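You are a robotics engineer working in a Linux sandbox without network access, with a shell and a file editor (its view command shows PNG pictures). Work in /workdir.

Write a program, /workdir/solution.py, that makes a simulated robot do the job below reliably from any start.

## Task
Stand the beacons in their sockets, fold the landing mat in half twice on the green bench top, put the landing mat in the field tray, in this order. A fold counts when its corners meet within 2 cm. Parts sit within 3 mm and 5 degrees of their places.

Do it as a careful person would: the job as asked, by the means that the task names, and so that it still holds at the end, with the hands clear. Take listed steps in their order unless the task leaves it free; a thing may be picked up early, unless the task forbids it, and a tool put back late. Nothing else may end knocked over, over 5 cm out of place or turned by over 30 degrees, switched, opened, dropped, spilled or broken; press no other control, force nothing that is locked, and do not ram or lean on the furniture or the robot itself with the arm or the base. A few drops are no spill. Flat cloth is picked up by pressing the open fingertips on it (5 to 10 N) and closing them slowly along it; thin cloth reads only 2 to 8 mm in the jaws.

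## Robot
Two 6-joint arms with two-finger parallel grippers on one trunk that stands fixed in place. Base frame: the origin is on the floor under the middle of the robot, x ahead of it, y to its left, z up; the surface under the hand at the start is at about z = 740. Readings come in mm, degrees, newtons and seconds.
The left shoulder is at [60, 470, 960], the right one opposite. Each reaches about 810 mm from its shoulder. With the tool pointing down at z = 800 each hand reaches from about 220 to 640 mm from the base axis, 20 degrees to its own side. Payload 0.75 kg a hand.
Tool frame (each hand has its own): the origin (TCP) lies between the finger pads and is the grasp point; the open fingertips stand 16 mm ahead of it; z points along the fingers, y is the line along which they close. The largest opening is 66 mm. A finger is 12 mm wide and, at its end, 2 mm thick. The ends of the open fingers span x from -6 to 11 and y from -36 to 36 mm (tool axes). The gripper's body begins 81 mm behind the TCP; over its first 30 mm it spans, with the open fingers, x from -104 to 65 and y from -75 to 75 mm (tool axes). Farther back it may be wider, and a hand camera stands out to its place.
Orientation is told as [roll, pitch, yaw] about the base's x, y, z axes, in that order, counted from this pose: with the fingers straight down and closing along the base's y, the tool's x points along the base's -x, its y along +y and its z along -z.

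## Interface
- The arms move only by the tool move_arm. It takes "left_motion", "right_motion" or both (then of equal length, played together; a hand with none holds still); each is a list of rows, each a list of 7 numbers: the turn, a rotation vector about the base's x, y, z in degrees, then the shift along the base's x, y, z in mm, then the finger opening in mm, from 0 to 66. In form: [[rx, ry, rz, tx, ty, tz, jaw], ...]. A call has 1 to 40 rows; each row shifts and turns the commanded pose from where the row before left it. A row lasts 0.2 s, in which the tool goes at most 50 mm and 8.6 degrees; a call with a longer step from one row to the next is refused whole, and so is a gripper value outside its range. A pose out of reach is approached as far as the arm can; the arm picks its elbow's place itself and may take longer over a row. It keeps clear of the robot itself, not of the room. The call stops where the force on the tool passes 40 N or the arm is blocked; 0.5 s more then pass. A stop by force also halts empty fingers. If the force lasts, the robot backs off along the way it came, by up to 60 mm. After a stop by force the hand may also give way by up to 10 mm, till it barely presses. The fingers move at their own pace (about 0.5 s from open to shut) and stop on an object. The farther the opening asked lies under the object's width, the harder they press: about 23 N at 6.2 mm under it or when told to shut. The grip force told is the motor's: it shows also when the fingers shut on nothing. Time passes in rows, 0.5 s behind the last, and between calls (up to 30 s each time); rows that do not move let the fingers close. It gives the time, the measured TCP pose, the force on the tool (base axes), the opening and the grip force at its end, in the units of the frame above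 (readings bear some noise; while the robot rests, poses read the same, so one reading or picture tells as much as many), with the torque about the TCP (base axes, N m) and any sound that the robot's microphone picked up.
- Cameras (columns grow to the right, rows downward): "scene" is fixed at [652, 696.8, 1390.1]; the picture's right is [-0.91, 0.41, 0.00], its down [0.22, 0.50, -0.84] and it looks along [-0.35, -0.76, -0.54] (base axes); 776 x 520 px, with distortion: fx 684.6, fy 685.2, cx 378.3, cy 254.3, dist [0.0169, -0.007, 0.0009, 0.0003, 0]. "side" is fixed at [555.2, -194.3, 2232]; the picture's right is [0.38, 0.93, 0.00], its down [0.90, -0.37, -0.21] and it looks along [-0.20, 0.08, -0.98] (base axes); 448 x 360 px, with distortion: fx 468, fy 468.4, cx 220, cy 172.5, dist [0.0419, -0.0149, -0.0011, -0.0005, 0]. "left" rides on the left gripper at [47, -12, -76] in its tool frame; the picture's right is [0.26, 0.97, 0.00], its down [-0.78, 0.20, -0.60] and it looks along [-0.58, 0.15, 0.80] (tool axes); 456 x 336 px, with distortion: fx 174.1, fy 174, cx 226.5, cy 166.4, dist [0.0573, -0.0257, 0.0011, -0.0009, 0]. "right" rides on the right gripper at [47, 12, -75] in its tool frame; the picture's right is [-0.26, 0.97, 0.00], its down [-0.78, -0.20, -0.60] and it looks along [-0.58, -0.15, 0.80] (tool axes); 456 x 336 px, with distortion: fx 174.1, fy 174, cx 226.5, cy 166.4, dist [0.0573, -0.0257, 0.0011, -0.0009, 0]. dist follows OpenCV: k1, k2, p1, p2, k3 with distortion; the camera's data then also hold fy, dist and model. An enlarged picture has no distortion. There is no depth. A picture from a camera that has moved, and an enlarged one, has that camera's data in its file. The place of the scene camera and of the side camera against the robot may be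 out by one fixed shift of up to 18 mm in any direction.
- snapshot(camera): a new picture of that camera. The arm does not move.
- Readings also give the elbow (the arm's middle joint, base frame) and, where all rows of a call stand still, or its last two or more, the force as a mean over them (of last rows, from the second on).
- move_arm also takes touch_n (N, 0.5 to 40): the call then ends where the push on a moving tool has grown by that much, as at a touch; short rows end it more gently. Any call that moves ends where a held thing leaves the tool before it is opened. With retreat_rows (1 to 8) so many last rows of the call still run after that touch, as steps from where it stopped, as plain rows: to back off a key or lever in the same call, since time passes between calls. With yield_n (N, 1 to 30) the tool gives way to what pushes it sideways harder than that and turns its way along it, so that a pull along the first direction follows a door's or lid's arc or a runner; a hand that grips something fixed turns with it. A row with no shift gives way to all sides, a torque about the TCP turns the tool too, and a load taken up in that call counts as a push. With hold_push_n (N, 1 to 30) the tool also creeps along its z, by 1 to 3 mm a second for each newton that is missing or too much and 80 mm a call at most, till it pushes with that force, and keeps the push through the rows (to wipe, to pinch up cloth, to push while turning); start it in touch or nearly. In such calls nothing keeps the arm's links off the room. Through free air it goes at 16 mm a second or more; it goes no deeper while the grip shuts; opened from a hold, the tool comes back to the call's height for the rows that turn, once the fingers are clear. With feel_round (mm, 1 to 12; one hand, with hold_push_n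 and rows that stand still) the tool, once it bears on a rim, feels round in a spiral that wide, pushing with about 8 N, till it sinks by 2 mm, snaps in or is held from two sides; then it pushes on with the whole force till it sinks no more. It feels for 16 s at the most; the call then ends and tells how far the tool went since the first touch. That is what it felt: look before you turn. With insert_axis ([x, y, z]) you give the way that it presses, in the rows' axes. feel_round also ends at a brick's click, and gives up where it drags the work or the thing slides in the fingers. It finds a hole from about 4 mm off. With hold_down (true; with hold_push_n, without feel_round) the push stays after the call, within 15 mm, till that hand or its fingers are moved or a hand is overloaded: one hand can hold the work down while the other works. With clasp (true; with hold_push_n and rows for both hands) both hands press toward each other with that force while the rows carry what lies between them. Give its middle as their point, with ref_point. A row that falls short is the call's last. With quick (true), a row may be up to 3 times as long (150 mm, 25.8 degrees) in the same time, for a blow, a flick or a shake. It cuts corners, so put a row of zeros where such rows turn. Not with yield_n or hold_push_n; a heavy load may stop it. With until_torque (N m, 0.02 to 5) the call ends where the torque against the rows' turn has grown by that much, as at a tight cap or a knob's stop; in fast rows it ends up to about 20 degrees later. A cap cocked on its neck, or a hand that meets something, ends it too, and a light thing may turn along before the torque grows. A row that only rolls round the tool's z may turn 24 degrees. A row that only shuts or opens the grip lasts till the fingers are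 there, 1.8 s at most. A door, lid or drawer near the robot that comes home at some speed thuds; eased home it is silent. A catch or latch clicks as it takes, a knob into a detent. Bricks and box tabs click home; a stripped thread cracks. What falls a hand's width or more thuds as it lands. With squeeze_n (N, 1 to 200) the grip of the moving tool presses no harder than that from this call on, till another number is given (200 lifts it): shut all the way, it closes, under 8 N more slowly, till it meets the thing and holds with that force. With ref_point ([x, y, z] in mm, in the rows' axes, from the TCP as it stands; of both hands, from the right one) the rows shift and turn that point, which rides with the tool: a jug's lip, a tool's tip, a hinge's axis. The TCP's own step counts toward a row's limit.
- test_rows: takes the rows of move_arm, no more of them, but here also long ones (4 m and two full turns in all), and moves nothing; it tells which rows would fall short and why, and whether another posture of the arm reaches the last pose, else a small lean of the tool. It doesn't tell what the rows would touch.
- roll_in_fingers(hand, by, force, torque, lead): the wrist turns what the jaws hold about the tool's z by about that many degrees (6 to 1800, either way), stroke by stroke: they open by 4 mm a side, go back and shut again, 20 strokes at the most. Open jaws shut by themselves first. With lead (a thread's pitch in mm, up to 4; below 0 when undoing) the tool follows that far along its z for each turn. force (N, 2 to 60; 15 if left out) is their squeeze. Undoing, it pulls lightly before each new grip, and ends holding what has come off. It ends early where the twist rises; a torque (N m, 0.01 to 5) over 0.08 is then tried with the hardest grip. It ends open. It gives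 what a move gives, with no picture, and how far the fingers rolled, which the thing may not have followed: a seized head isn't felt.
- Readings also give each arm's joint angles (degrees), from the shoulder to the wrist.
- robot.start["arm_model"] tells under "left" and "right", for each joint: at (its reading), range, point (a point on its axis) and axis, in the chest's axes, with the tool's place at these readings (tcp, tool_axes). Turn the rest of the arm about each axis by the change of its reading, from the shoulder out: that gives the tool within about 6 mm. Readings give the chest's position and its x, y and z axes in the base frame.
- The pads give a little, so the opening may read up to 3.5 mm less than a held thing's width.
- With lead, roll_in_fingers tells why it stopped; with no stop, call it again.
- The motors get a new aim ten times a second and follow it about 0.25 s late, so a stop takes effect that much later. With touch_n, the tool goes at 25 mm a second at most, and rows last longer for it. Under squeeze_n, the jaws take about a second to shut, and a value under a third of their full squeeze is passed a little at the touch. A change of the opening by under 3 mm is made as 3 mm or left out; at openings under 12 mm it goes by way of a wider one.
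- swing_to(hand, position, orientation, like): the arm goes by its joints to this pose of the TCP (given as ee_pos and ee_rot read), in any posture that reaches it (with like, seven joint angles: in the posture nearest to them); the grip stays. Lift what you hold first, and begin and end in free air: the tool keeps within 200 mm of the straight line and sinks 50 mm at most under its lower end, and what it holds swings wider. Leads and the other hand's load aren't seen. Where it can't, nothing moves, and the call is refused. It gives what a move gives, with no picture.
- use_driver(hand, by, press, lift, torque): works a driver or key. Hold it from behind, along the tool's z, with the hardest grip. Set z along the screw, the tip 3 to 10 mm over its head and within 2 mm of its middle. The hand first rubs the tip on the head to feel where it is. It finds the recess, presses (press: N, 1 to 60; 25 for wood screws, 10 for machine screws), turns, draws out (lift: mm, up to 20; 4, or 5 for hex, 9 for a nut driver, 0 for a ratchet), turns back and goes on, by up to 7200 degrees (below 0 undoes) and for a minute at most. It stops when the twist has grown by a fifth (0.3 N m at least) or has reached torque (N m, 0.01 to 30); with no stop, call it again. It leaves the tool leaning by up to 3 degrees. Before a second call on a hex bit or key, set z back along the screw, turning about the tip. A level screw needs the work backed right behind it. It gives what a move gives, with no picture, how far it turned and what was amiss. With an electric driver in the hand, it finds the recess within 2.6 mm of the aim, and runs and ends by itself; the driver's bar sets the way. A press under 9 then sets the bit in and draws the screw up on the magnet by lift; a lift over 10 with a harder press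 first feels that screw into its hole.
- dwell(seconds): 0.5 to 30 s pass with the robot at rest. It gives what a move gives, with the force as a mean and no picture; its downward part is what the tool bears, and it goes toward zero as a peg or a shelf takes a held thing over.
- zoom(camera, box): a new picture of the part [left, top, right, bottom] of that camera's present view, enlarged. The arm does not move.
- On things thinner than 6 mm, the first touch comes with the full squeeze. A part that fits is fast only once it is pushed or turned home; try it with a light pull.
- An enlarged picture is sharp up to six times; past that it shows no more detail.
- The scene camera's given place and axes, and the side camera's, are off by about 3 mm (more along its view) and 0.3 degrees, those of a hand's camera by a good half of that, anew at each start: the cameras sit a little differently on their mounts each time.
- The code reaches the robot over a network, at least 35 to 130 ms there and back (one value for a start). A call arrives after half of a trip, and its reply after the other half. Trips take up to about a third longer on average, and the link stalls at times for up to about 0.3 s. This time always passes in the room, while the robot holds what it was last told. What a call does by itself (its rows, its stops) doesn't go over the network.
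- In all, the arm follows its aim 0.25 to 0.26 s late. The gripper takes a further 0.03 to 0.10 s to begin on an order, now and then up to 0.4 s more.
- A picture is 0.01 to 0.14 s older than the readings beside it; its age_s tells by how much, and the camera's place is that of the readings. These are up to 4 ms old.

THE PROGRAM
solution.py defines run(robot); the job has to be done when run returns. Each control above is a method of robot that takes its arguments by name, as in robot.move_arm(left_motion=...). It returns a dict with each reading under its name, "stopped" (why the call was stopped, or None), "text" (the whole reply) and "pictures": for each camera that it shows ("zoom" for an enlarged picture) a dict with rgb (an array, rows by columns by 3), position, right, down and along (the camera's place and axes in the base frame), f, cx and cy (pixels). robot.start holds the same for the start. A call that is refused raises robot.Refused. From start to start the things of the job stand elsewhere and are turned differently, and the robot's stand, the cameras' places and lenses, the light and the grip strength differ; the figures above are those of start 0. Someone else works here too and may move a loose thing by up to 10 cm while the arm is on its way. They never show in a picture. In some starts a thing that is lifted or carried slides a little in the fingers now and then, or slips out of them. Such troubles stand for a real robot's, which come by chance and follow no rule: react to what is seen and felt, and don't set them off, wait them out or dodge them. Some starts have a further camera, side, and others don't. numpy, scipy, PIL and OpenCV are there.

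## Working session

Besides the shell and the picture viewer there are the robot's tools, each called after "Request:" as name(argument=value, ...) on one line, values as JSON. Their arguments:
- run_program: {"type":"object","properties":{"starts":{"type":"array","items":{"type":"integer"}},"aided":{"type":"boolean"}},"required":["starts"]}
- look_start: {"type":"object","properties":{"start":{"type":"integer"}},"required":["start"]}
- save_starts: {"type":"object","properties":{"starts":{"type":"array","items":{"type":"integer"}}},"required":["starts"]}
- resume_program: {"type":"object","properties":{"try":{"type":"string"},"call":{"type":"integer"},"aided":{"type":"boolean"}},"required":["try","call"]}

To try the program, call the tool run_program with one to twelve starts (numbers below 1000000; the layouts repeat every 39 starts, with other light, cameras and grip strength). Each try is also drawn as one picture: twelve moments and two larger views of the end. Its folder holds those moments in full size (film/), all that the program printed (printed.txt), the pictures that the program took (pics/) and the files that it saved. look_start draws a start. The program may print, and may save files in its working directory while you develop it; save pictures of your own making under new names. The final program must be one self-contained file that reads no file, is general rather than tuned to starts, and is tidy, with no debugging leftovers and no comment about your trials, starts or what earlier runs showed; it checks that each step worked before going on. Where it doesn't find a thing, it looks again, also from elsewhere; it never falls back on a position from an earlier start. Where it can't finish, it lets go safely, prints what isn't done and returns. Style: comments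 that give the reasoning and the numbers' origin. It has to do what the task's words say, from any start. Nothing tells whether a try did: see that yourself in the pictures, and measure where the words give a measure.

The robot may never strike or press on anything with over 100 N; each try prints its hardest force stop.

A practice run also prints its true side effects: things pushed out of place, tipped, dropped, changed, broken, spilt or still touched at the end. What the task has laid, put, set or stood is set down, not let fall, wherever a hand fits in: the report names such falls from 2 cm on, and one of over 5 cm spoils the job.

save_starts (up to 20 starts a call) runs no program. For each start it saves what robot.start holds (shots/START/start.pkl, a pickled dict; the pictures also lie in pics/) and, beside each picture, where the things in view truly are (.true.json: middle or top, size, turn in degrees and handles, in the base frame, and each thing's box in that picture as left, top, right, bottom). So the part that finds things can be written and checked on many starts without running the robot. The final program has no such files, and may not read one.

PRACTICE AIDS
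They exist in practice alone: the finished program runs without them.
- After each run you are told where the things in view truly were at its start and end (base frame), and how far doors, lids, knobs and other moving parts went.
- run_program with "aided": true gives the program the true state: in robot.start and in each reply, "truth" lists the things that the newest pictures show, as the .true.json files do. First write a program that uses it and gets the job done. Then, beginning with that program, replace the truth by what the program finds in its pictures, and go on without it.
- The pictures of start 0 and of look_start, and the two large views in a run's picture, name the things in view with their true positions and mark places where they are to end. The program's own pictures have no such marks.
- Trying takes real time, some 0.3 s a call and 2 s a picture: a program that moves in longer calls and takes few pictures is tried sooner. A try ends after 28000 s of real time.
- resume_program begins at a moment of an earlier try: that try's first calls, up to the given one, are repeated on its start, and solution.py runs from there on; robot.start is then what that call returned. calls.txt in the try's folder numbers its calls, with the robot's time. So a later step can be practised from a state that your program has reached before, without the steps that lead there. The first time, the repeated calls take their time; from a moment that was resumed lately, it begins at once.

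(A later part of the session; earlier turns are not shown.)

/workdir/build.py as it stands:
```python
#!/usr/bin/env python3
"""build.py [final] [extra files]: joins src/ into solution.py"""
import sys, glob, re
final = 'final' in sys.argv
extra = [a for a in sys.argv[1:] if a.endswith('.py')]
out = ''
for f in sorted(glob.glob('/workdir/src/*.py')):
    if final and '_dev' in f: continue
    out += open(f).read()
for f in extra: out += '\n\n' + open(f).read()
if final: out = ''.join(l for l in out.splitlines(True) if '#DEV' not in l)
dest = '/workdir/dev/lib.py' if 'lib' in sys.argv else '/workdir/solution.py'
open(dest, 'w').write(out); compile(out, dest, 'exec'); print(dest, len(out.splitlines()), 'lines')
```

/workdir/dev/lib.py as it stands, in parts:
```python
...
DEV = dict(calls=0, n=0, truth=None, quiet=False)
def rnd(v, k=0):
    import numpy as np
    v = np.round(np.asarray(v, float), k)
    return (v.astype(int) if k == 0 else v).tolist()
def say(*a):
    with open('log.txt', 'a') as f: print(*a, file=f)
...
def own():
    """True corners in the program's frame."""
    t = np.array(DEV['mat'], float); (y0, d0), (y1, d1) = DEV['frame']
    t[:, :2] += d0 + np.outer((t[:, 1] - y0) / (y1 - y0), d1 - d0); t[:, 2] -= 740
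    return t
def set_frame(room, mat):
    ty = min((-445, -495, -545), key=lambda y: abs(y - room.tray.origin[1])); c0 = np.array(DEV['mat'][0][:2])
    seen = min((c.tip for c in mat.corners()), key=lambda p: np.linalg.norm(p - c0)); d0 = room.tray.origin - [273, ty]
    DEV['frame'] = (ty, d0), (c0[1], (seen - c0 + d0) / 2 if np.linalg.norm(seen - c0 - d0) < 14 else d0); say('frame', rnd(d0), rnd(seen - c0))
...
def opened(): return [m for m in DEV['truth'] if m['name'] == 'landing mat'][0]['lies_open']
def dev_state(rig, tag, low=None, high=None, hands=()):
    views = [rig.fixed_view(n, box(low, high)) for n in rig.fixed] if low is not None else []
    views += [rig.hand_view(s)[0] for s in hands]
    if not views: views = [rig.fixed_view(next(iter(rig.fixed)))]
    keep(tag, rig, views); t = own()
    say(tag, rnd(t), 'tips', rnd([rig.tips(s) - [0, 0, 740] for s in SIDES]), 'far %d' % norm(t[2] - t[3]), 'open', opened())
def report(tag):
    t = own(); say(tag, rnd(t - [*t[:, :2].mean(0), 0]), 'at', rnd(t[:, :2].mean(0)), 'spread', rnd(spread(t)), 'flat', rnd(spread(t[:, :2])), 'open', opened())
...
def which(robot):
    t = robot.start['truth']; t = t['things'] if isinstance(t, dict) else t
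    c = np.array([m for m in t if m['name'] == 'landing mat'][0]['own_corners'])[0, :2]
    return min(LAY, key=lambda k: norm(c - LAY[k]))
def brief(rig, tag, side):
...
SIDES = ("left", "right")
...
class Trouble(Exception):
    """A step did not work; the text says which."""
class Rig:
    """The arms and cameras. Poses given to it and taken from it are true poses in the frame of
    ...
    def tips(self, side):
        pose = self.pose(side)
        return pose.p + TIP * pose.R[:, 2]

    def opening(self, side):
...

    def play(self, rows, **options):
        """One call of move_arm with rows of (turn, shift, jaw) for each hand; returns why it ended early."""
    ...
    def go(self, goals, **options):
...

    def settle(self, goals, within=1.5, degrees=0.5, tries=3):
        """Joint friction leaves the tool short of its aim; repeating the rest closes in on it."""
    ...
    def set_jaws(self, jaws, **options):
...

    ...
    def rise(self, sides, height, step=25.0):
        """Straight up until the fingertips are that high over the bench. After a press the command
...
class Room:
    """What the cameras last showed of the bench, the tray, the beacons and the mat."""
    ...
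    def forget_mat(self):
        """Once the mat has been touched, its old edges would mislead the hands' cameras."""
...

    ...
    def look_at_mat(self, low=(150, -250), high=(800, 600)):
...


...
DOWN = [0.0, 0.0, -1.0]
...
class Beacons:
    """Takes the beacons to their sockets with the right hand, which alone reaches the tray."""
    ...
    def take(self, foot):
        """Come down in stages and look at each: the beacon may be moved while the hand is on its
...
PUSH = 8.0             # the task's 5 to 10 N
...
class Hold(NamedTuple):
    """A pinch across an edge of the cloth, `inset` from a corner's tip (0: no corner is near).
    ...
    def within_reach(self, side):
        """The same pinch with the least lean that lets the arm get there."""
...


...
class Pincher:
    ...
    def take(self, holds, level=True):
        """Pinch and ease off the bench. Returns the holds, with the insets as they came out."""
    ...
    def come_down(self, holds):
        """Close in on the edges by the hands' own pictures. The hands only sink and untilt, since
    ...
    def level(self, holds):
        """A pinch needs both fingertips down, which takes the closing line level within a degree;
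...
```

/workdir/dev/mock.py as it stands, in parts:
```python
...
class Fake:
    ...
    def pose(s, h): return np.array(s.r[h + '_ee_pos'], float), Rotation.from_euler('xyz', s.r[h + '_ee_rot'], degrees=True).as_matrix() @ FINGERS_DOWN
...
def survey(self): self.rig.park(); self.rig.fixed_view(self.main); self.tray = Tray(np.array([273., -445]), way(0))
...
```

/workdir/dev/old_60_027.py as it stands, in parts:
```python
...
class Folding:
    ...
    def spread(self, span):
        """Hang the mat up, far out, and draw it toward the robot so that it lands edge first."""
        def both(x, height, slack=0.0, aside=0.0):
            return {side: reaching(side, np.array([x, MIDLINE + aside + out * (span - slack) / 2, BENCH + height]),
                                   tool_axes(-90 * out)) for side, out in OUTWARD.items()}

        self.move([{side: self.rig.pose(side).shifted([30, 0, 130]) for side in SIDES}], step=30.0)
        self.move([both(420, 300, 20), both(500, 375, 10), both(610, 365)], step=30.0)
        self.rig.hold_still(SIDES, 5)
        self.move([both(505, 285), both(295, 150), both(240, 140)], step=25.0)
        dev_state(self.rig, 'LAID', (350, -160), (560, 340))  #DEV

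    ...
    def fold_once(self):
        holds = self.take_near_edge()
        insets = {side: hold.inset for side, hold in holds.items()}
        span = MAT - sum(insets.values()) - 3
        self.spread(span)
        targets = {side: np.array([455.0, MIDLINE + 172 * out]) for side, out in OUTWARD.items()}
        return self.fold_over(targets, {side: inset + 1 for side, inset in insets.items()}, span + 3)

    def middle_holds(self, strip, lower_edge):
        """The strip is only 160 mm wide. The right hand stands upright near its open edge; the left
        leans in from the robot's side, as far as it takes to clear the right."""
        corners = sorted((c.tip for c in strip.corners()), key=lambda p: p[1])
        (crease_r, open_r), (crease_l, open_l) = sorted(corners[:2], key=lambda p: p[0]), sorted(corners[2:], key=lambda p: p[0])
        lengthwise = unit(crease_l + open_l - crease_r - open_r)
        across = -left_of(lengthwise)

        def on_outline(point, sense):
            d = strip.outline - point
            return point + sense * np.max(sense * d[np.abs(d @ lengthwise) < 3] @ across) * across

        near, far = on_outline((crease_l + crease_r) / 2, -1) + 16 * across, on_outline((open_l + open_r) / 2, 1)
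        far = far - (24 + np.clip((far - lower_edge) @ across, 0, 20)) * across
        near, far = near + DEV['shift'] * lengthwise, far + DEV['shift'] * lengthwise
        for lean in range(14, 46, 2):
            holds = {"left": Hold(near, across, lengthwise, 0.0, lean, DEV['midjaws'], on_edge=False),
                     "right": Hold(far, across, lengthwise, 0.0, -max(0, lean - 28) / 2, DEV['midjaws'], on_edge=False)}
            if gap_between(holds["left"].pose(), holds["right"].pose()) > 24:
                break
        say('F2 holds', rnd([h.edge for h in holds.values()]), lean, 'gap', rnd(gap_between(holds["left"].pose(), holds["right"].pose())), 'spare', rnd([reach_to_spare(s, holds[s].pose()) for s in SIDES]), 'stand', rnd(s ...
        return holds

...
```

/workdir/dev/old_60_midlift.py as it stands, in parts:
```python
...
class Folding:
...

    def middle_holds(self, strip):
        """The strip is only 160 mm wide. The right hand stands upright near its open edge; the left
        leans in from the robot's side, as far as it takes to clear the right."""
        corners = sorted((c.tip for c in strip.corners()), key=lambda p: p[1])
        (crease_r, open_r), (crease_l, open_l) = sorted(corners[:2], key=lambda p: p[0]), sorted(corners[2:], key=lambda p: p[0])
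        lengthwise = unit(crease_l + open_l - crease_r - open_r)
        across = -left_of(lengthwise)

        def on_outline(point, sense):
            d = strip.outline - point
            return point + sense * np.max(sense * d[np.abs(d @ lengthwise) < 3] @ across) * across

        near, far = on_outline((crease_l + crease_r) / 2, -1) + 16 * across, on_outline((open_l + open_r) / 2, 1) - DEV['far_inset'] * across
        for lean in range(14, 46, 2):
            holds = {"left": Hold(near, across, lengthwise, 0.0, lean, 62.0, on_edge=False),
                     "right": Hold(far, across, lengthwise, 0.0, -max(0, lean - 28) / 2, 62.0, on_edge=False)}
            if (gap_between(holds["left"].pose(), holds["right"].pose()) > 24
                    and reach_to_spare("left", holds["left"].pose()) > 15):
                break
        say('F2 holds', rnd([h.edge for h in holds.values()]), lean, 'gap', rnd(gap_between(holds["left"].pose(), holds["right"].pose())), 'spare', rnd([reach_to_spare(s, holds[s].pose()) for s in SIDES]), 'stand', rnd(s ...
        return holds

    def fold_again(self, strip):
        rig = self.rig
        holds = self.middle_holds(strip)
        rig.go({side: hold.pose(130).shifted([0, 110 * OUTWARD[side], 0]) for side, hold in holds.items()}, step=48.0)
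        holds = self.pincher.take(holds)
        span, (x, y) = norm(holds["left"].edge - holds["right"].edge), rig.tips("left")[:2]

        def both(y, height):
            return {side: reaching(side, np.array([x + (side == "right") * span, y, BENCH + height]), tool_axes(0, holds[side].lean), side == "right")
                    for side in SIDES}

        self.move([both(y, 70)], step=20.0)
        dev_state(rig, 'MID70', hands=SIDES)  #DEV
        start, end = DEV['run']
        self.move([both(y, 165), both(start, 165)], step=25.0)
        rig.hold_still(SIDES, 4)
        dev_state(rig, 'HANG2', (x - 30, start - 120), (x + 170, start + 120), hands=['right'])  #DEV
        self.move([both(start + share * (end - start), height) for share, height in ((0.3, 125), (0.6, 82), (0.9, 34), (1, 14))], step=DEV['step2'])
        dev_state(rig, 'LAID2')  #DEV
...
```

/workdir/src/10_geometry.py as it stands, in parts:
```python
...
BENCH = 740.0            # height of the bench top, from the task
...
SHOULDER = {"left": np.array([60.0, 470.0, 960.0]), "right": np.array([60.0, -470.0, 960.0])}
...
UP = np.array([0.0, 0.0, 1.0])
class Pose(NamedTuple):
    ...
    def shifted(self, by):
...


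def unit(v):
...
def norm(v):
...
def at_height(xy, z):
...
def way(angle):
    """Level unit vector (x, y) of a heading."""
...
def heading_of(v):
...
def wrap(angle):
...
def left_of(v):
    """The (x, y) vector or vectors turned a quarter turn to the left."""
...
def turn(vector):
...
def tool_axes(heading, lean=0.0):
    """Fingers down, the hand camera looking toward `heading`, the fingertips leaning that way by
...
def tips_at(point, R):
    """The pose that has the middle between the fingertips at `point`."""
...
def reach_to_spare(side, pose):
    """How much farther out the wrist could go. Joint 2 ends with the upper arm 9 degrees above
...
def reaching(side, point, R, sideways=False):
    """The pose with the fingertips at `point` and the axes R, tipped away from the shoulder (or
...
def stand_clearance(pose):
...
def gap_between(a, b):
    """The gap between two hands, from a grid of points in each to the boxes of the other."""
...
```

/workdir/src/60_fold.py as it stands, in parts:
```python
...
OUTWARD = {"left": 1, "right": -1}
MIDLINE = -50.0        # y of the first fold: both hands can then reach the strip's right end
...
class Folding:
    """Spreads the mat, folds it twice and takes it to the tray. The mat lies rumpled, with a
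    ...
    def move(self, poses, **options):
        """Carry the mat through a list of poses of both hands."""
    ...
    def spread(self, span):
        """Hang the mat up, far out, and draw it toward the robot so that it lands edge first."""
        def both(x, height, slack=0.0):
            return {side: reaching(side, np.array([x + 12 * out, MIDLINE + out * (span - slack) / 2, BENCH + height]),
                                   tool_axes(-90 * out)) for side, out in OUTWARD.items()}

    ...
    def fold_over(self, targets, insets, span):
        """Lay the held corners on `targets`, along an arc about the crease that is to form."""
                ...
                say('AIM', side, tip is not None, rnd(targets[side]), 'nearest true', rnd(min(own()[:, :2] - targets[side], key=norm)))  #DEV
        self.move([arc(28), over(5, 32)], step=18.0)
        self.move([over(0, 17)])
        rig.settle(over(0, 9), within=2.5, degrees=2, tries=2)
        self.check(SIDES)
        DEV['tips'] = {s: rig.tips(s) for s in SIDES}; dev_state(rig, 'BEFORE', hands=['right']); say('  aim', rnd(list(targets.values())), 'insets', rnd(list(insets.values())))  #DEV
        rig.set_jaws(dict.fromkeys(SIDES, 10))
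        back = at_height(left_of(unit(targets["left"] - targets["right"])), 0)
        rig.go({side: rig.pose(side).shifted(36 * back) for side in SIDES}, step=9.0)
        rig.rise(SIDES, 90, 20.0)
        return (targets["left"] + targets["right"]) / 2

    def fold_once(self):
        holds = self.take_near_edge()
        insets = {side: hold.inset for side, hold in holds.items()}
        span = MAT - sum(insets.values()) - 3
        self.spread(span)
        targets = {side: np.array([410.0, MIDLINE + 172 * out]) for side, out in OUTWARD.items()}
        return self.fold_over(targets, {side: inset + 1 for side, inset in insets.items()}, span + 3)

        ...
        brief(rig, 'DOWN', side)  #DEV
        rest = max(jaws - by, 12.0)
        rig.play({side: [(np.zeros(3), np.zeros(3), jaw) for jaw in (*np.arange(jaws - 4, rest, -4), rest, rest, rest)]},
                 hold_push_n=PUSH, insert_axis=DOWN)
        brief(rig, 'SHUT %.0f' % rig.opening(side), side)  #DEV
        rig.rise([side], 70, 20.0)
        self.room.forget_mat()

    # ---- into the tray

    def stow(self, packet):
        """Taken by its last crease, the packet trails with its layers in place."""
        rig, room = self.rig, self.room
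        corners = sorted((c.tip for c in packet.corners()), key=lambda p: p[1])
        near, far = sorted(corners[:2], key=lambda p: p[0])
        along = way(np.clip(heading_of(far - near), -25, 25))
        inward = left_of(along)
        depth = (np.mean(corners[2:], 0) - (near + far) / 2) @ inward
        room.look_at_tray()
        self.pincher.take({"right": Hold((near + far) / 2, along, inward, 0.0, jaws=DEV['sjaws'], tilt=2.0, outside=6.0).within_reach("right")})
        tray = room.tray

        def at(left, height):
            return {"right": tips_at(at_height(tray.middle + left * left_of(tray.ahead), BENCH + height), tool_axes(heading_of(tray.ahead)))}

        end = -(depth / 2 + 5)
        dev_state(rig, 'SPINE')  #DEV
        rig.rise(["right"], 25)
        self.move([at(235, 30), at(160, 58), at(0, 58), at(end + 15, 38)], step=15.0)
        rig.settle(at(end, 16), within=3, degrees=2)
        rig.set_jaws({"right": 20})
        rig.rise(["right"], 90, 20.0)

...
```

```bash
cd /workdir && grep -n "'fore'" -B14 -A12 dev/old_60_midlift.py | head -70; cat dev/mock.py
```

```text
111-                tip = corner_near(view, targets[side], out * along - left_of(along), reach)
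112-                targets[side] = targets[side] if tip is None else tip
113-                say('AIM', side, tip is not None, rnd(targets[side]), 'nearest true', rnd(min(own()[:, :2] - targets[side], key=norm)))  #DEV
114-        tilt = release.get('tilt', 0)
115-        self.move([arc(28, tilt / 2), over(5, 32, tilt)], step=18.0)
116-        self.move([over(0, release['h'] + 8, tilt)])
117-        rig.settle(over(0, release['h'], tilt), within=2.5, degrees=2, tries=2)
118-        self.check(SIDES)
119-        ahead = at_height(-left_of(unit(targets["left"] - targets["right"])), 0)
120-        DEV['tips'] = {s: rig.tips(s) for s in SIDES}; dev_state(rig, 'BEFORE', hands=SIDES); say('  aim', rnd(list(targets.values())), 'insets', rnd(list(insets.values())))  #DEV
121-        kind = release['kind']
122-        if kind == 'axis':
123-            rig.set_jaws(dict.fromkeys(SIDES, 12))
124-            rig.go({side: rig.pose(side).shifted(-55 * rig.pose(side).R[:, 2]) for side in SIDES}, step=12.0)
125:        elif kind in ('fore', 'back'):
126-            rig.set_jaws(dict.fromkeys(SIDES, 10))
127:            rig.go({side: rig.pose(side).shifted((36 if kind == 'fore' else -36) * ahead) for side in SIDES}, step=9.0)
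128-        elif kind == 'wide':
129-            rig.play({side: [(np.zeros(3), 9 * ahead, jaw) for jaw in (20, 40, 60)] + [(np.zeros(3), 9 * ahead, 60)] * 6 for side in SIDES})
130-        say('  swept to', rnd([rig.tips(s) - DEV['tips'][s] for s in SIDES]))  #DEV
131-        rig.rise(SIDES, 90, 20.0)
132-
133-    def fold_once(self):
134-        holds = self.take_near_edge()
135-        insets = {side: hold.inset for side, hold in holds.items()}
136-        span = MAT - sum(insets.values()) - 3
137-        self.spread(span)
138-        targets = {side: np.array([480.0, MIDLINE + 168 * out]) for side, out in OUTWARD.items()}
139-        self.fold_over(targets, {side: inset + 1 for side, inset in insets.items()}, span + 3, (MAT - PLEAT) / 2,
"""Dry run of the cloth code on an ideal robot with drawn pictures: catches typos only."""
import sys, os, pickle, numpy as np
os.makedirs('/tmp/mock', exist_ok=True); os.chdir('/tmp/mock'); os.system('rm -f *')
exec(open('/workdir/solution.py').read())
st = pickle.load(open('/workdir/shots/1/start.pkl', 'rb'))
SH = dict(flat=[(301, 219), (331, -110), (660, -80), (630, 250)], strip=[(275, 120), (275, -222), (420, -222), (420, 120)], packet=[(275, 110), (275, -40), (420, -40), (420, 110)])
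class Fake:
    class Refused(Exception): pass
    def __init__(s):
        s.start = dict(st); s.r = {k: v for k, v in st.items() if k != 'pictures'}; s.shape = 'flat'; s.start['truth'] = s.truth(); s.tq = 0
        s.cam = {}
        for h in SIDES:
            p, R = s.pose(h); c = st['pictures'][h]
            s.cam[h] = R.T @ (np.array(c['position']) - p), np.array([c[k] for k in ('right', 'down', 'along')]) @ R
    def truth(s): return [dict(name='landing mat', own_corners=[[*p, 740] for p in (SH[s.shape] if s.shape != 'packet' else [(420, 110), (400, 100), (410, 90), (420, 105)])], top_z=750, lies_open=.5)]
    def pose(s, h): return np.array(s.r[h + '_ee_pos'], float), Rotation.from_euler('xyz', s.r[h + '_ee_rot'], degrees=True).as_matrix() @ FINGERS_DOWN
    def move_arm(s, left_motion=None, right_motion=None, **o):
        assert left_motion is None or right_motion is None or len(left_motion) == len(right_motion)
        for h, rows in zip(SIDES, (left_motion, right_motion)):
            if rows is None: continue
            assert 1 <= len(rows) <= 40; p, R = s.pose(h)
            for r in rows:
                assert norm(r[:3]) <= 8.6 and norm(r[3:6]) <= 50 and 0 <= r[6] <= 66, r
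                p = p + r[3:6]; R = turn(r[:3]) @ R
            if 'hold_push_n' in o: p[2] = 740 - 16 * R[2, 2]
            w = np.array(rows[0][:3]); s.r[h + '_torque'] = list(-0.4 * unit(w) * (R[:, 2] @ np.cross(unit(w), UP) < 0))
            s.r[h + '_ee_pos'] = list(p); s.r[h + '_ee_rot'] = list(Rotation.from_matrix(R @ FINGERS_DOWN).as_euler('xyz', degrees=True))
            s.r[h + '_opening'] = max(rows[-1][6], 1.7); s.r[h + '_finger_force'] = 16; n = len(rows)
        s.r['clock'] += 0.2 * n + 0.5
        if left_motion and right_motion and s.r['left_opening'] < 2:
            if s.shape == 'flat' and s.r['left_ee_pos'][2] > 1000: s.shape = 'strip'
            if s.shape == 'strip' and abs(s.r['left_ee_pos'][1] - s.r['right_ee_pos'][1]) < 50 and s.r["left_ee_pos"][1] > 90: s.shape = 'packet'
        if s.shape == 'drag' and s.r['left_opening'] > 5: s.shape = 'packet'
        return dict(s.r, stopped=None, text='')
    def dwell(s, seconds): return dict(s.r, stopped=None, text='')
    def draw(s, c):
        v = View(c); w, h = v.size; u, t = np.meshgrid(np.arange(w * 1.), np.arange(h * 1.)); P = v.on_plane(np.c_[u.ravel(), t.ravel()])[:, :2]
        q = np.array(SH[s.shape], float); d = np.min([(P - a) @ left_of(unit(b - a)) for a, b in zip(q, np.roll(q, -1, 0))], 0)
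        im = np.where((d > 8)[:, None], [230, 105, 50], np.where((d > 0)[:, None], [60, 60, 62], [90, 125, 108]))
        return dict(c, rgb=im.reshape(h, w, 3).astype(np.uint8))
    def snapshot(s, camera):
        c = dict(st['pictures'][camera])
        if camera in SIDES:
            p, R = s.pose(camera); c['position'] = p + R @ s.cam[camera][0]; c['right'], c['down'], c['along'] = s.cam[camera][1] @ R.T
        return dict(pictures={camera: s.draw(c)}, truth=s.truth())
    def zoom(s, camera, box):
        c = dict(st['pictures'][camera]); k = c['rgb'].shape[1] / (box[2] - box[0]); c.update(f=c['f'] * k, fy=c['f'] * k, cx=(c['cx'] - box[0]) * k, cy=(c['cy'] - box[1]) * k, dist=[0] * 5)
        return dict(pictures={'zoom': s.draw(c)}, truth=s.truth())
def survey(self): self.rig.park(); self.rig.fixed_view(self.main); self.tray = Tray(np.array([273., -445]), way(0))
Room.survey = survey; Room.look_at_tray = lambda self: None; Beacons.run = lambda self: None; Beacons.check = lambda self: None
if 'STARTS' in globals():
    for n in map(int, sys.argv[1:] or [0]):
        which = lambda robot: STARTS[n]; run(Fake())
else: run(Fake())
```

```bash
cd /workdir && python3 - <<'EOF'
old = open('dev/old_60_027.py').read()
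a = old.index('    def middle_holds'); b = old.index('    # ---- into the tray')
head = old[:a]
head = head.replace('''        def both(x, height, slack=0.0, aside=0.0):
            return {side: reaching(side, np.array([x, MIDLINE + aside + out * (span - slack) / 2, BENCH + height]),''', '''        def both(x, height, slack=0.0):
            return {side: reaching(side, np.array([x + 6 * out, MIDLINE + out * (span - slack) / 2, BENCH + height]),''')
head = head.replace('both(500, 375, 10), both(610, 365)', 'both(490, 375, 10), both(590, 365)').replace('both(505, 285), both(295, 150), both(240, 140)', 'both(485, 285), both(275, 150), both(220, 140)').replace('[455.0, MIDLINE', '[435.0, MIDLINE')
head = head.replace("shifted(36 * back)", "shifted(DEV['wipe'] * back)").replace("        return (targets[\"left\"] + targets[\"right\"]) / 2\n", "").replace('return self.fold_over(', 'self.fold_over(')
mid = '''    def middle_holds(self, strip):
        """The strip is only 150 mm wide. The right hand stands near its open edge; the left leans in
        from the robot's side, as far as it takes to clear the right."""
        corners = sorted((c.tip for c in strip.corners()), key=lambda p: p[1])
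        (crease_r, open_r), (crease_l, open_l) = sorted(corners[:2], key=lambda p: p[0]), sorted(corners[2:], key=lambda p: p[0])
        lengthwise = unit(crease_l + open_l - crease_r - open_r)
        across = -left_of(lengthwise)
        middle = np.mean(corners, 0)
        d = strip.outline - middle
        edges = d[np.abs(d @ lengthwise) < 3] @ across
        near = middle + (edges.min() + 12) * across + (DEV['shift'] + 5) * lengthwise
        far = middle + (edges.max() - DEV['far']) * across + (DEV['shift'] - 3) * lengthwise

        def holds(left, right):
            return {"left": Hold(near, across, lengthwise, 0.0, left, DEV['midjaws'], on_edge=False),
                    "right": Hold(far, across, lengthwise, 0.0, right, DEV['midjaws'], on_edge=False)}

        def margin(holds):
            poses = {side: hold.pose() for side, hold in holds.items()}
            return min(gap_between(*poses.values()) - 10, stand_clearance(poses["left"]), *(reach_to_spare(*item) + 5 for item in poses.items()), 16)

        holds = max((holds(left, right) for left in range(24, 43, 2) for right in range(0, -21, -4)), key=margin)
        say('F2 holds', rnd([h.edge for h in holds.values()]), [h.lean for h in holds.values()], 'gap', rnd(gap_between(holds["left"].pose(), holds["right"].pose())), 'spare', rnd([reach_to_spare(s, holds[s].pose()) for s in SIDES]), 'stand', rnd(stand_clearance(holds['left'].pose())), 'true mid', rnd((own()[0] + own()[1]) / 2), rnd((own()[2] + own()[3]) / 2))  #DEV
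        return holds

    def fold_again(self, strip):
        rig = self.rig
        holds = self.middle_holds(strip)
        rig.go({side: hold.pose(130).shifted([0, 110 * OUTWARD[side], 0]) for side, hold in holds.items()}, step=48.0)
        holds = self.pincher.take(holds)
        span, (x, y) = norm((rig.tips("left") - rig.tips("right"))[:2]) + 3, rig.tips("left")[:2]

        def both(x, y, height, roll=0.0, heading=0.0):
            return {side: tips_at(at_height((x, y) + (side == "right") * span * way(heading), BENCH + height),
                                  turn(at_height(roll * way(heading), 0)) @ tool_axes(heading, holds[side].lean)) for side in SIDES}

        self.move([both(x, y, 80)], step=20.0)
        dev_state(rig, 'LIFT2', (x - 40, y - 160), (x + 160, y + 160), hands=['left'])  #DEV
        if DEV['lay'] == 'A':
            x = min(x, 320)
            hang, path = [both(x, y, 160, 10), both(x, 80, 160, 40)], [both(x, *p) for p in ((30, 138, 30), (-25, 115, 15), (-75, 75, 0), (-115, 32, -12), (-128, 12, -15))]
        else:
            hang = [both(x, y, 160), both(400, -10, 160, 0, -45), both(490, 10, 160, 0, -90)]
            path = [both(p[0], 10, p[1], 0, -90) for p in ((440, 138), (385, 115), (335, 75), (295, 32), (280, 12))]
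        self.move(hang, step=25.0)
        rig.settle(hang[-1], within=4, degrees=3, tries=2)
        dev_state(rig, 'HANG2')  #DEV
        for poses in path[:-1]:
            self.move([poses], step=20.0)
        rig.settle(path[-1], within=4, degrees=3, tries=2)
        dev_state(rig, 'LAID2')  #DEV
        rig.set_jaws(dict.fromkeys(SIDES, 20))
        rig.rise(SIDES, 90, 20.0)

    def squeeze(self, tip, inward, by, floor=BENCH, sides=SIDES):
        """With the outer finger on a corner that stands out, close the fingers by `by`."""
        rig, jaws = self.rig, float(np.clip(by + 12, 46, 62))
        options = [(side, Hold(tip + jaws / 2 * inward, sense * left_of(inward), inward, 0.0, jaws=jaws, floor=floor, on_edge=False).within_reach(side))
                   for side in sides for sense in (1, -1) if sense * left_of(inward) @ unit(tip - SHOULDER[side][:2]) > -0.3]
        side, hold = min(options, key=lambda o: abs(o[1].lean) + 20 * max(0, 18 - reach_to_spare(o[0], o[1].pose())))
        self.pincher.level(self.pincher.come_down({side: hold}))
        brief(rig, 'DOWN %s %s %.0f' % (side, rnd(inward, 2), jaws), side)  #DEV
        rest = max(jaws - by, 12.0)
        rig.play({side: [(np.zeros(3), np.zeros(3), jaw) for jaw in (*np.arange(jaws - 4, rest + 2, -4), rest, rest, rest)]},
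                 hold_push_n=PUSH, insert_axis=DOWN)
        brief(rig, 'SHUT %.0f' % rig.opening(side), side)  #DEV
        rig.rise([side], 70, 20.0)
        self.room.forget_mat()

'''
tail = old[b:]
tail = tail.replace('''    def stow(self, packet):''', '''    def stow(self, packet, outward):''').replace('''sorted((c.tip for c in packet.corners()), key=lambda p: p[1])
        near, far = sorted(corners[:2], key=lambda p: p[0])
        along = way(np.clip(heading_of(far - near), -25, 25))''', '''sorted((c.tip for c in packet.corners()), key=lambda p: p @ outward)
        near, far = sorted(corners[:2], key=lambda p: -p @ left_of(outward))
        along = way(heading_of(outward) - 90 + np.clip(wrap(heading_of(far - near) - heading_of(outward) + 90), -25, 25))''')
tail = tail.replace('''        self.move([at(235, 30), at(160''', '''        if outward[0] > 0.5: self.move([{"right": tips_at(rig.tips("right") + [15, -60, 0], tool_axes(-45))}], step=15.0)  #DEV
        self.move([at(235, 30), at(160''')
open('src/60_fold.py', 'w').write(head + mid + tail)
EOF
cat > dev/e21.py <<'EOF'
STARTS = [1, 17, 3, 6, 7, 20, 11, 14, 16, 19, 24, 33]
def run(robot):
    try: job(robot)
    except Trouble as t: say('GAVE UP', t); print('GAVE UP', t)
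def job(robot):
    n = STARTS.index(which(robot)); DEV['quiet'] = True
    DEV['lay'] = 'AB'[n % 2]; fore = n // 2 % 2
    DEV['wipe'], DEV['beyond'] = (-36, dict(left=-12, right=-6)) if fore else (36, dict(left=-1, right=10))
    DEV['shift'] = 3; DEV['midjaws'] = (60.0, 52.0, 60.0)[n // 4]; DEV['far'] = (38, 38, 30)[n // 4]; DEV['sjaws'] = 32.0
    say('VAR', DEV['lay'], 'fore' if fore else 'back', DEV['midjaws'], DEV['far'])
    rig = Rig(robot); room = Room(rig); room.survey(); set_frame(room, room.look_at_mat())
    Beacons(rig, room).run(); say('BEACONS done', rig.readings['clock'])
    f = Folding(rig, room)
    f.fold_once()
    strip = f.look((200, -300), (600, 200)); t = own(); dev_state(rig, 'F1', (270, -250), (490, 130))
    say('FOLD1 err', rnd(t[0] - t[3]), rnd(t[1] - t[2]), 'open', opened())
    f.fold_again(strip)
    def look(tag, low=(200, -260), high=(560, 160)):
        packet = f.look(low, high); c = own()[:, :2].mean(0); dev_state(rig, tag, c - 75, c + 75); report(tag + '='); return packet
    packet = look('F2')
    if spread(own()) > 80: raise Trouble('fold 2')
    b = way(90 if DEV['lay'] == 'A' else 0); a = -left_of(b)
    for k in range(4):
        t = own()[:, :2]
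        if spread(own()) <= 16: break
        G = (np.min(t @ a) + 4) * a + (np.min(t @ b) + 4) * b; i = int(np.argmax(norm(t - G)))
        u = unit(G - t[i]); say('S', i, rnd(t[i]), rnd(u, 2), rnd(norm(G - t[i])))
        f.squeeze(t[i] - 3 * unit(a + b), u, norm(G - t[i]) + 3); packet = look('S%d' % k)
    f.stow(packet, b); c = room.tray.middle; look('IN', c - 140, c + 140)
EOF
sed -i 's/and abs(s.r\[.left_ee_pos.\]\[1\] - s.r\[.right_ee_pos.\]\[1\]) < 50 and s.r\["left_ee_pos"\]\[1\] > 90/and norm(s.pose("left")[0] - s.pose("right")[0]) < 160 and s.r["left_ee_pos"][2] > 880/; s/strip=\[(275, 120), (275, -222), (420, -222), (420, 120)\]/strip=[(300, 120), (300, -222), (450, -222), (450, 120)]/; s/packet=\[(275, 110), (275, -40), (420, -40), (420, 110)\]/packet=[(295, 10), (295, -130), (435, -130), (435, 10)]/; s/\[(420, 110), (400, 100), (410, 90), (420, 105)\]/[(435, 10), (405, 0), (415, -10), (420, 5)]/' dev/mock.py
./build.py dev/e21.py && python3 dev/mock.py 0 1 2 && grep -E "^(VAR|F2 holds|HANG2|LAID2|GAVE|S |IN=|  DOWN)" /tmp/mock/log.txt | sed 's/, /,/g' | cut -c1-170
```

```text
/workdir/solution.py 1654 lines
GAVE UP the mat was not found
GAVE UP the mat was not found
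GAVE UP the mat was not found
VAR A back 60.0 38
F2 holds [[313,-43],[412,-51]] [30,-16] gap 27 spare [45,17] stand 25 true mid [300,-52,0] [450,-52,0]
HANG2 [[435,9,0],[405,-1,0],[415,-11,0],[420,4,0]] tips [[313,80,160],[415,80,160]] far 15 open 0.5
LAID2 [[435,9,0],[405,-1,0],[415,-11,0],[420,4,0]] tips [[313,-128,12],[415,-128,12]] far 15 open 0.5
S 0 [435,9] [-0.85,-0.52] 31
  DOWN left [-0.85,-0.52] 46 [[21,14,0],[-9,4,0],[1,-6,0],[6,9,0]] tips [414,-4,0] spread 32
S 0 [435,9] [-0.85,-0.52] 31
  DOWN left [-0.85,-0.52] 46 [[21,14,0],[-9,4,0],[1,-6,0],[6,9,0]] tips [414,-4,0] spread 32
S 0 [435,9] [-0.85,-0.52] 31
  DOWN left [-0.85,-0.52] 46 [[21,14,0],[-9,4,0],[1,-6,0],[6,9,0]] tips [414,-4,0] spread 32
S 0 [435,9] [-0.85,-0.52] 31
  DOWN left [-0.85,-0.52] 46 [[21,14,0],[-9,4,0],[1,-6,0],[6,9,0]] tips [414,-4,0] spread 32
GAVE UP the mat was not found
VAR B back 60.0 38
F2 holds [[313,-43],[412,-51]] [30,-16] gap 27 spare [45,17] stand 25 true mid [300,-52,0] [450,-52,0]
HANG2 [[435,9,0],[405,-1,0],[415,-11,0],[420,4,0]] tips [[490,10,160],[490,-92,160]] far 15 open 0.5
LAID2 [[435,9,0],[405,-1,0],[415,-11,0],[420,4,0]] tips [[280,10,12],[280,-92,12]] far 15 open 0.5
S 0 [435,9] [-0.99,-0.15] 26
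  DOWN left [-0.99,-0.15] 46 [[24,1,0],[-6,-9,0],[4,-19,0],[9,-4,0]] tips [411,8,0] spread 32
S 0 [435,9] [-0.99,-0.15] 26
  DOWN left [-0.99,-0.15] 46 [[24,1,0],[-6,-9,0],[4,-19,0],[9,-4,0]] tips [411,8,0] spread 32
S 0 [435,9] [-0.99,-0.15] 26
  DOWN left [-0.99,-0.15] 46 [[24,1,0],[-6,-9,0],[4,-19,0],[9,-4,0]] tips [411,8,0] spread 32
S 0 [435,9] [-0.99,-0.15] 26
  DOWN left [-0.99,-0.15] 46 [[24,1,0],[-6,-9,0],[4,-19,0],[9,-4,0]] tips [411,8,0] spread 32
GAVE UP the mat was not found
VAR A fore 60.0 38
F2 holds [[313,-43],[412,-51]] [30,-16] gap 27 spare [45,17] stand 25 true mid [300,-52,0] [450,-52,0]
HANG2 [[435,9,0],[405,-1,0],[415,-11,0],[420,4,0]] tips [[313,80,160],[415,80,160]] far 15 open 0.5
LAID2 [[435,9,0],[405,-1,0],[415,-11,0],[420,4,0]] tips [[313,-128,12],[415,-128,12]] far 15 open 0.5
S 0 [435,9] [-0.85,-0.52] 31
  DOWN left [-0.85,-0.52] 46 [[21,14,0],[-9,4,0],[1,-6,0],[6,9,0]] tips [414,-4,0] spread 32
S 0 [435,9] [-0.85,-0.52] 31
  DOWN left [-0.85,-0.52] 46 [[21,14,0],[-9,4,0],[1,-6,0],[6,9,0]] tips [414,-4,0] spread 32
S 0 [435,9] [-0.85,-0.52] 31
  DOWN left [-0.85,-0.52] 46 [[21,14,0],[-9,4,0],[1,-6,0],[6,9,0]] tips [414,-4,0] spread 32
S 0 [435,9] [-0.85,-0.52] 31
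  DOWN left [-0.85,-0.52] 46 [[21,14,0],[-9,4,0],[1,-6,0],[6,9,0]] tips [414,-4,0] spread 32
GAVE UP the mat was not found
```

```bash
cd /workdir && ls && wc -l src/*.py dev/e21.py solution.py && cat dev/e21.py
```

```text
__pycache__
build.py
dev
pics
runs
shots
solution.py
src
start0
view
    79 src/05_dev.py
   156 src/10_geometry.py
   252 src/20_vision.py
   196 src/22_kit.py
    64 src/25_mat.py
   174 src/30_rig.py
    86 src/35_room.py
   239 src/40_beacons.py
   157 src/50_pinch.py
   220 src/60_fold.py
    29 dev/e21.py
  1654 solution.py
  3306 total
STARTS = [1, 17, 3, 6, 7, 20, 11, 14, 16, 19, 24, 33]
def run(robot):
    try: job(robot)
    except Trouble as t: say('GAVE UP', t); print('GAVE UP', t)
def job(robot):
    n = STARTS.index(which(robot)); DEV['quiet'] = True
    DEV['lay'] = 'AB'[n % 2]; fore = n // 2 % 2
    DEV['wipe'], DEV['beyond'] = (-36, dict(left=-12, right=-6)) if fore else (36, dict(left=-1, right=10))
    DEV['shift'] = 3; DEV['midjaws'] = (60.0, 52.0, 60.0)[n // 4]; DEV['far'] = (38, 38, 30)[n // 4]; DEV['sjaws'] = 32.0
    say('VAR', DEV['lay'], 'fore' if fore else 'back', DEV['midjaws'], DEV['far'])
    rig = Rig(robot); room = Room(rig); room.survey(); set_frame(room, room.look_at_mat())
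    Beacons(rig, room).run(); say('BEACONS done', rig.readings['clock'])
    f = Folding(rig, room)
    f.fold_once()
    strip = f.look((200, -300), (600, 200)); t = own(); dev_state(rig, 'F1', (270, -250), (490, 130))
    say('FOLD1 err', rnd(t[0] - t[3]), rnd(t[1] - t[2]), 'open', opened())
    f.fold_again(strip)
    def look(tag, low=(200, -260), high=(560, 160)):
        packet = f.look(low, high); c = own()[:, :2].mean(0); dev_state(rig, tag, c - 75, c + 75); report(tag + '='); return packet
    packet = look('F2')
    if spread(own()) > 80: raise Trouble('fold 2')
    b = way(90 if DEV['lay'] == 'A' else 0); a = -left_of(b)
    for k in range(4):
        t = own()[:, :2]
        if spread(own()) <= 16: break
        G = (np.min(t @ a) + 4) * a + (np.min(t @ b) + 4) * b; i = int(np.argmax(norm(t - G)))
        u = unit(G - t[i]); say('S', i, rnd(t[i]), rnd(u, 2), rnd(norm(G - t[i])))
        f.squeeze(t[i] - 3 * unit(a + b), u, norm(G - t[i]) + 3); packet = look('S%d' % k)
    f.stow(packet, b); c = room.tray.middle; look('IN', c - 140, c + 140)
```

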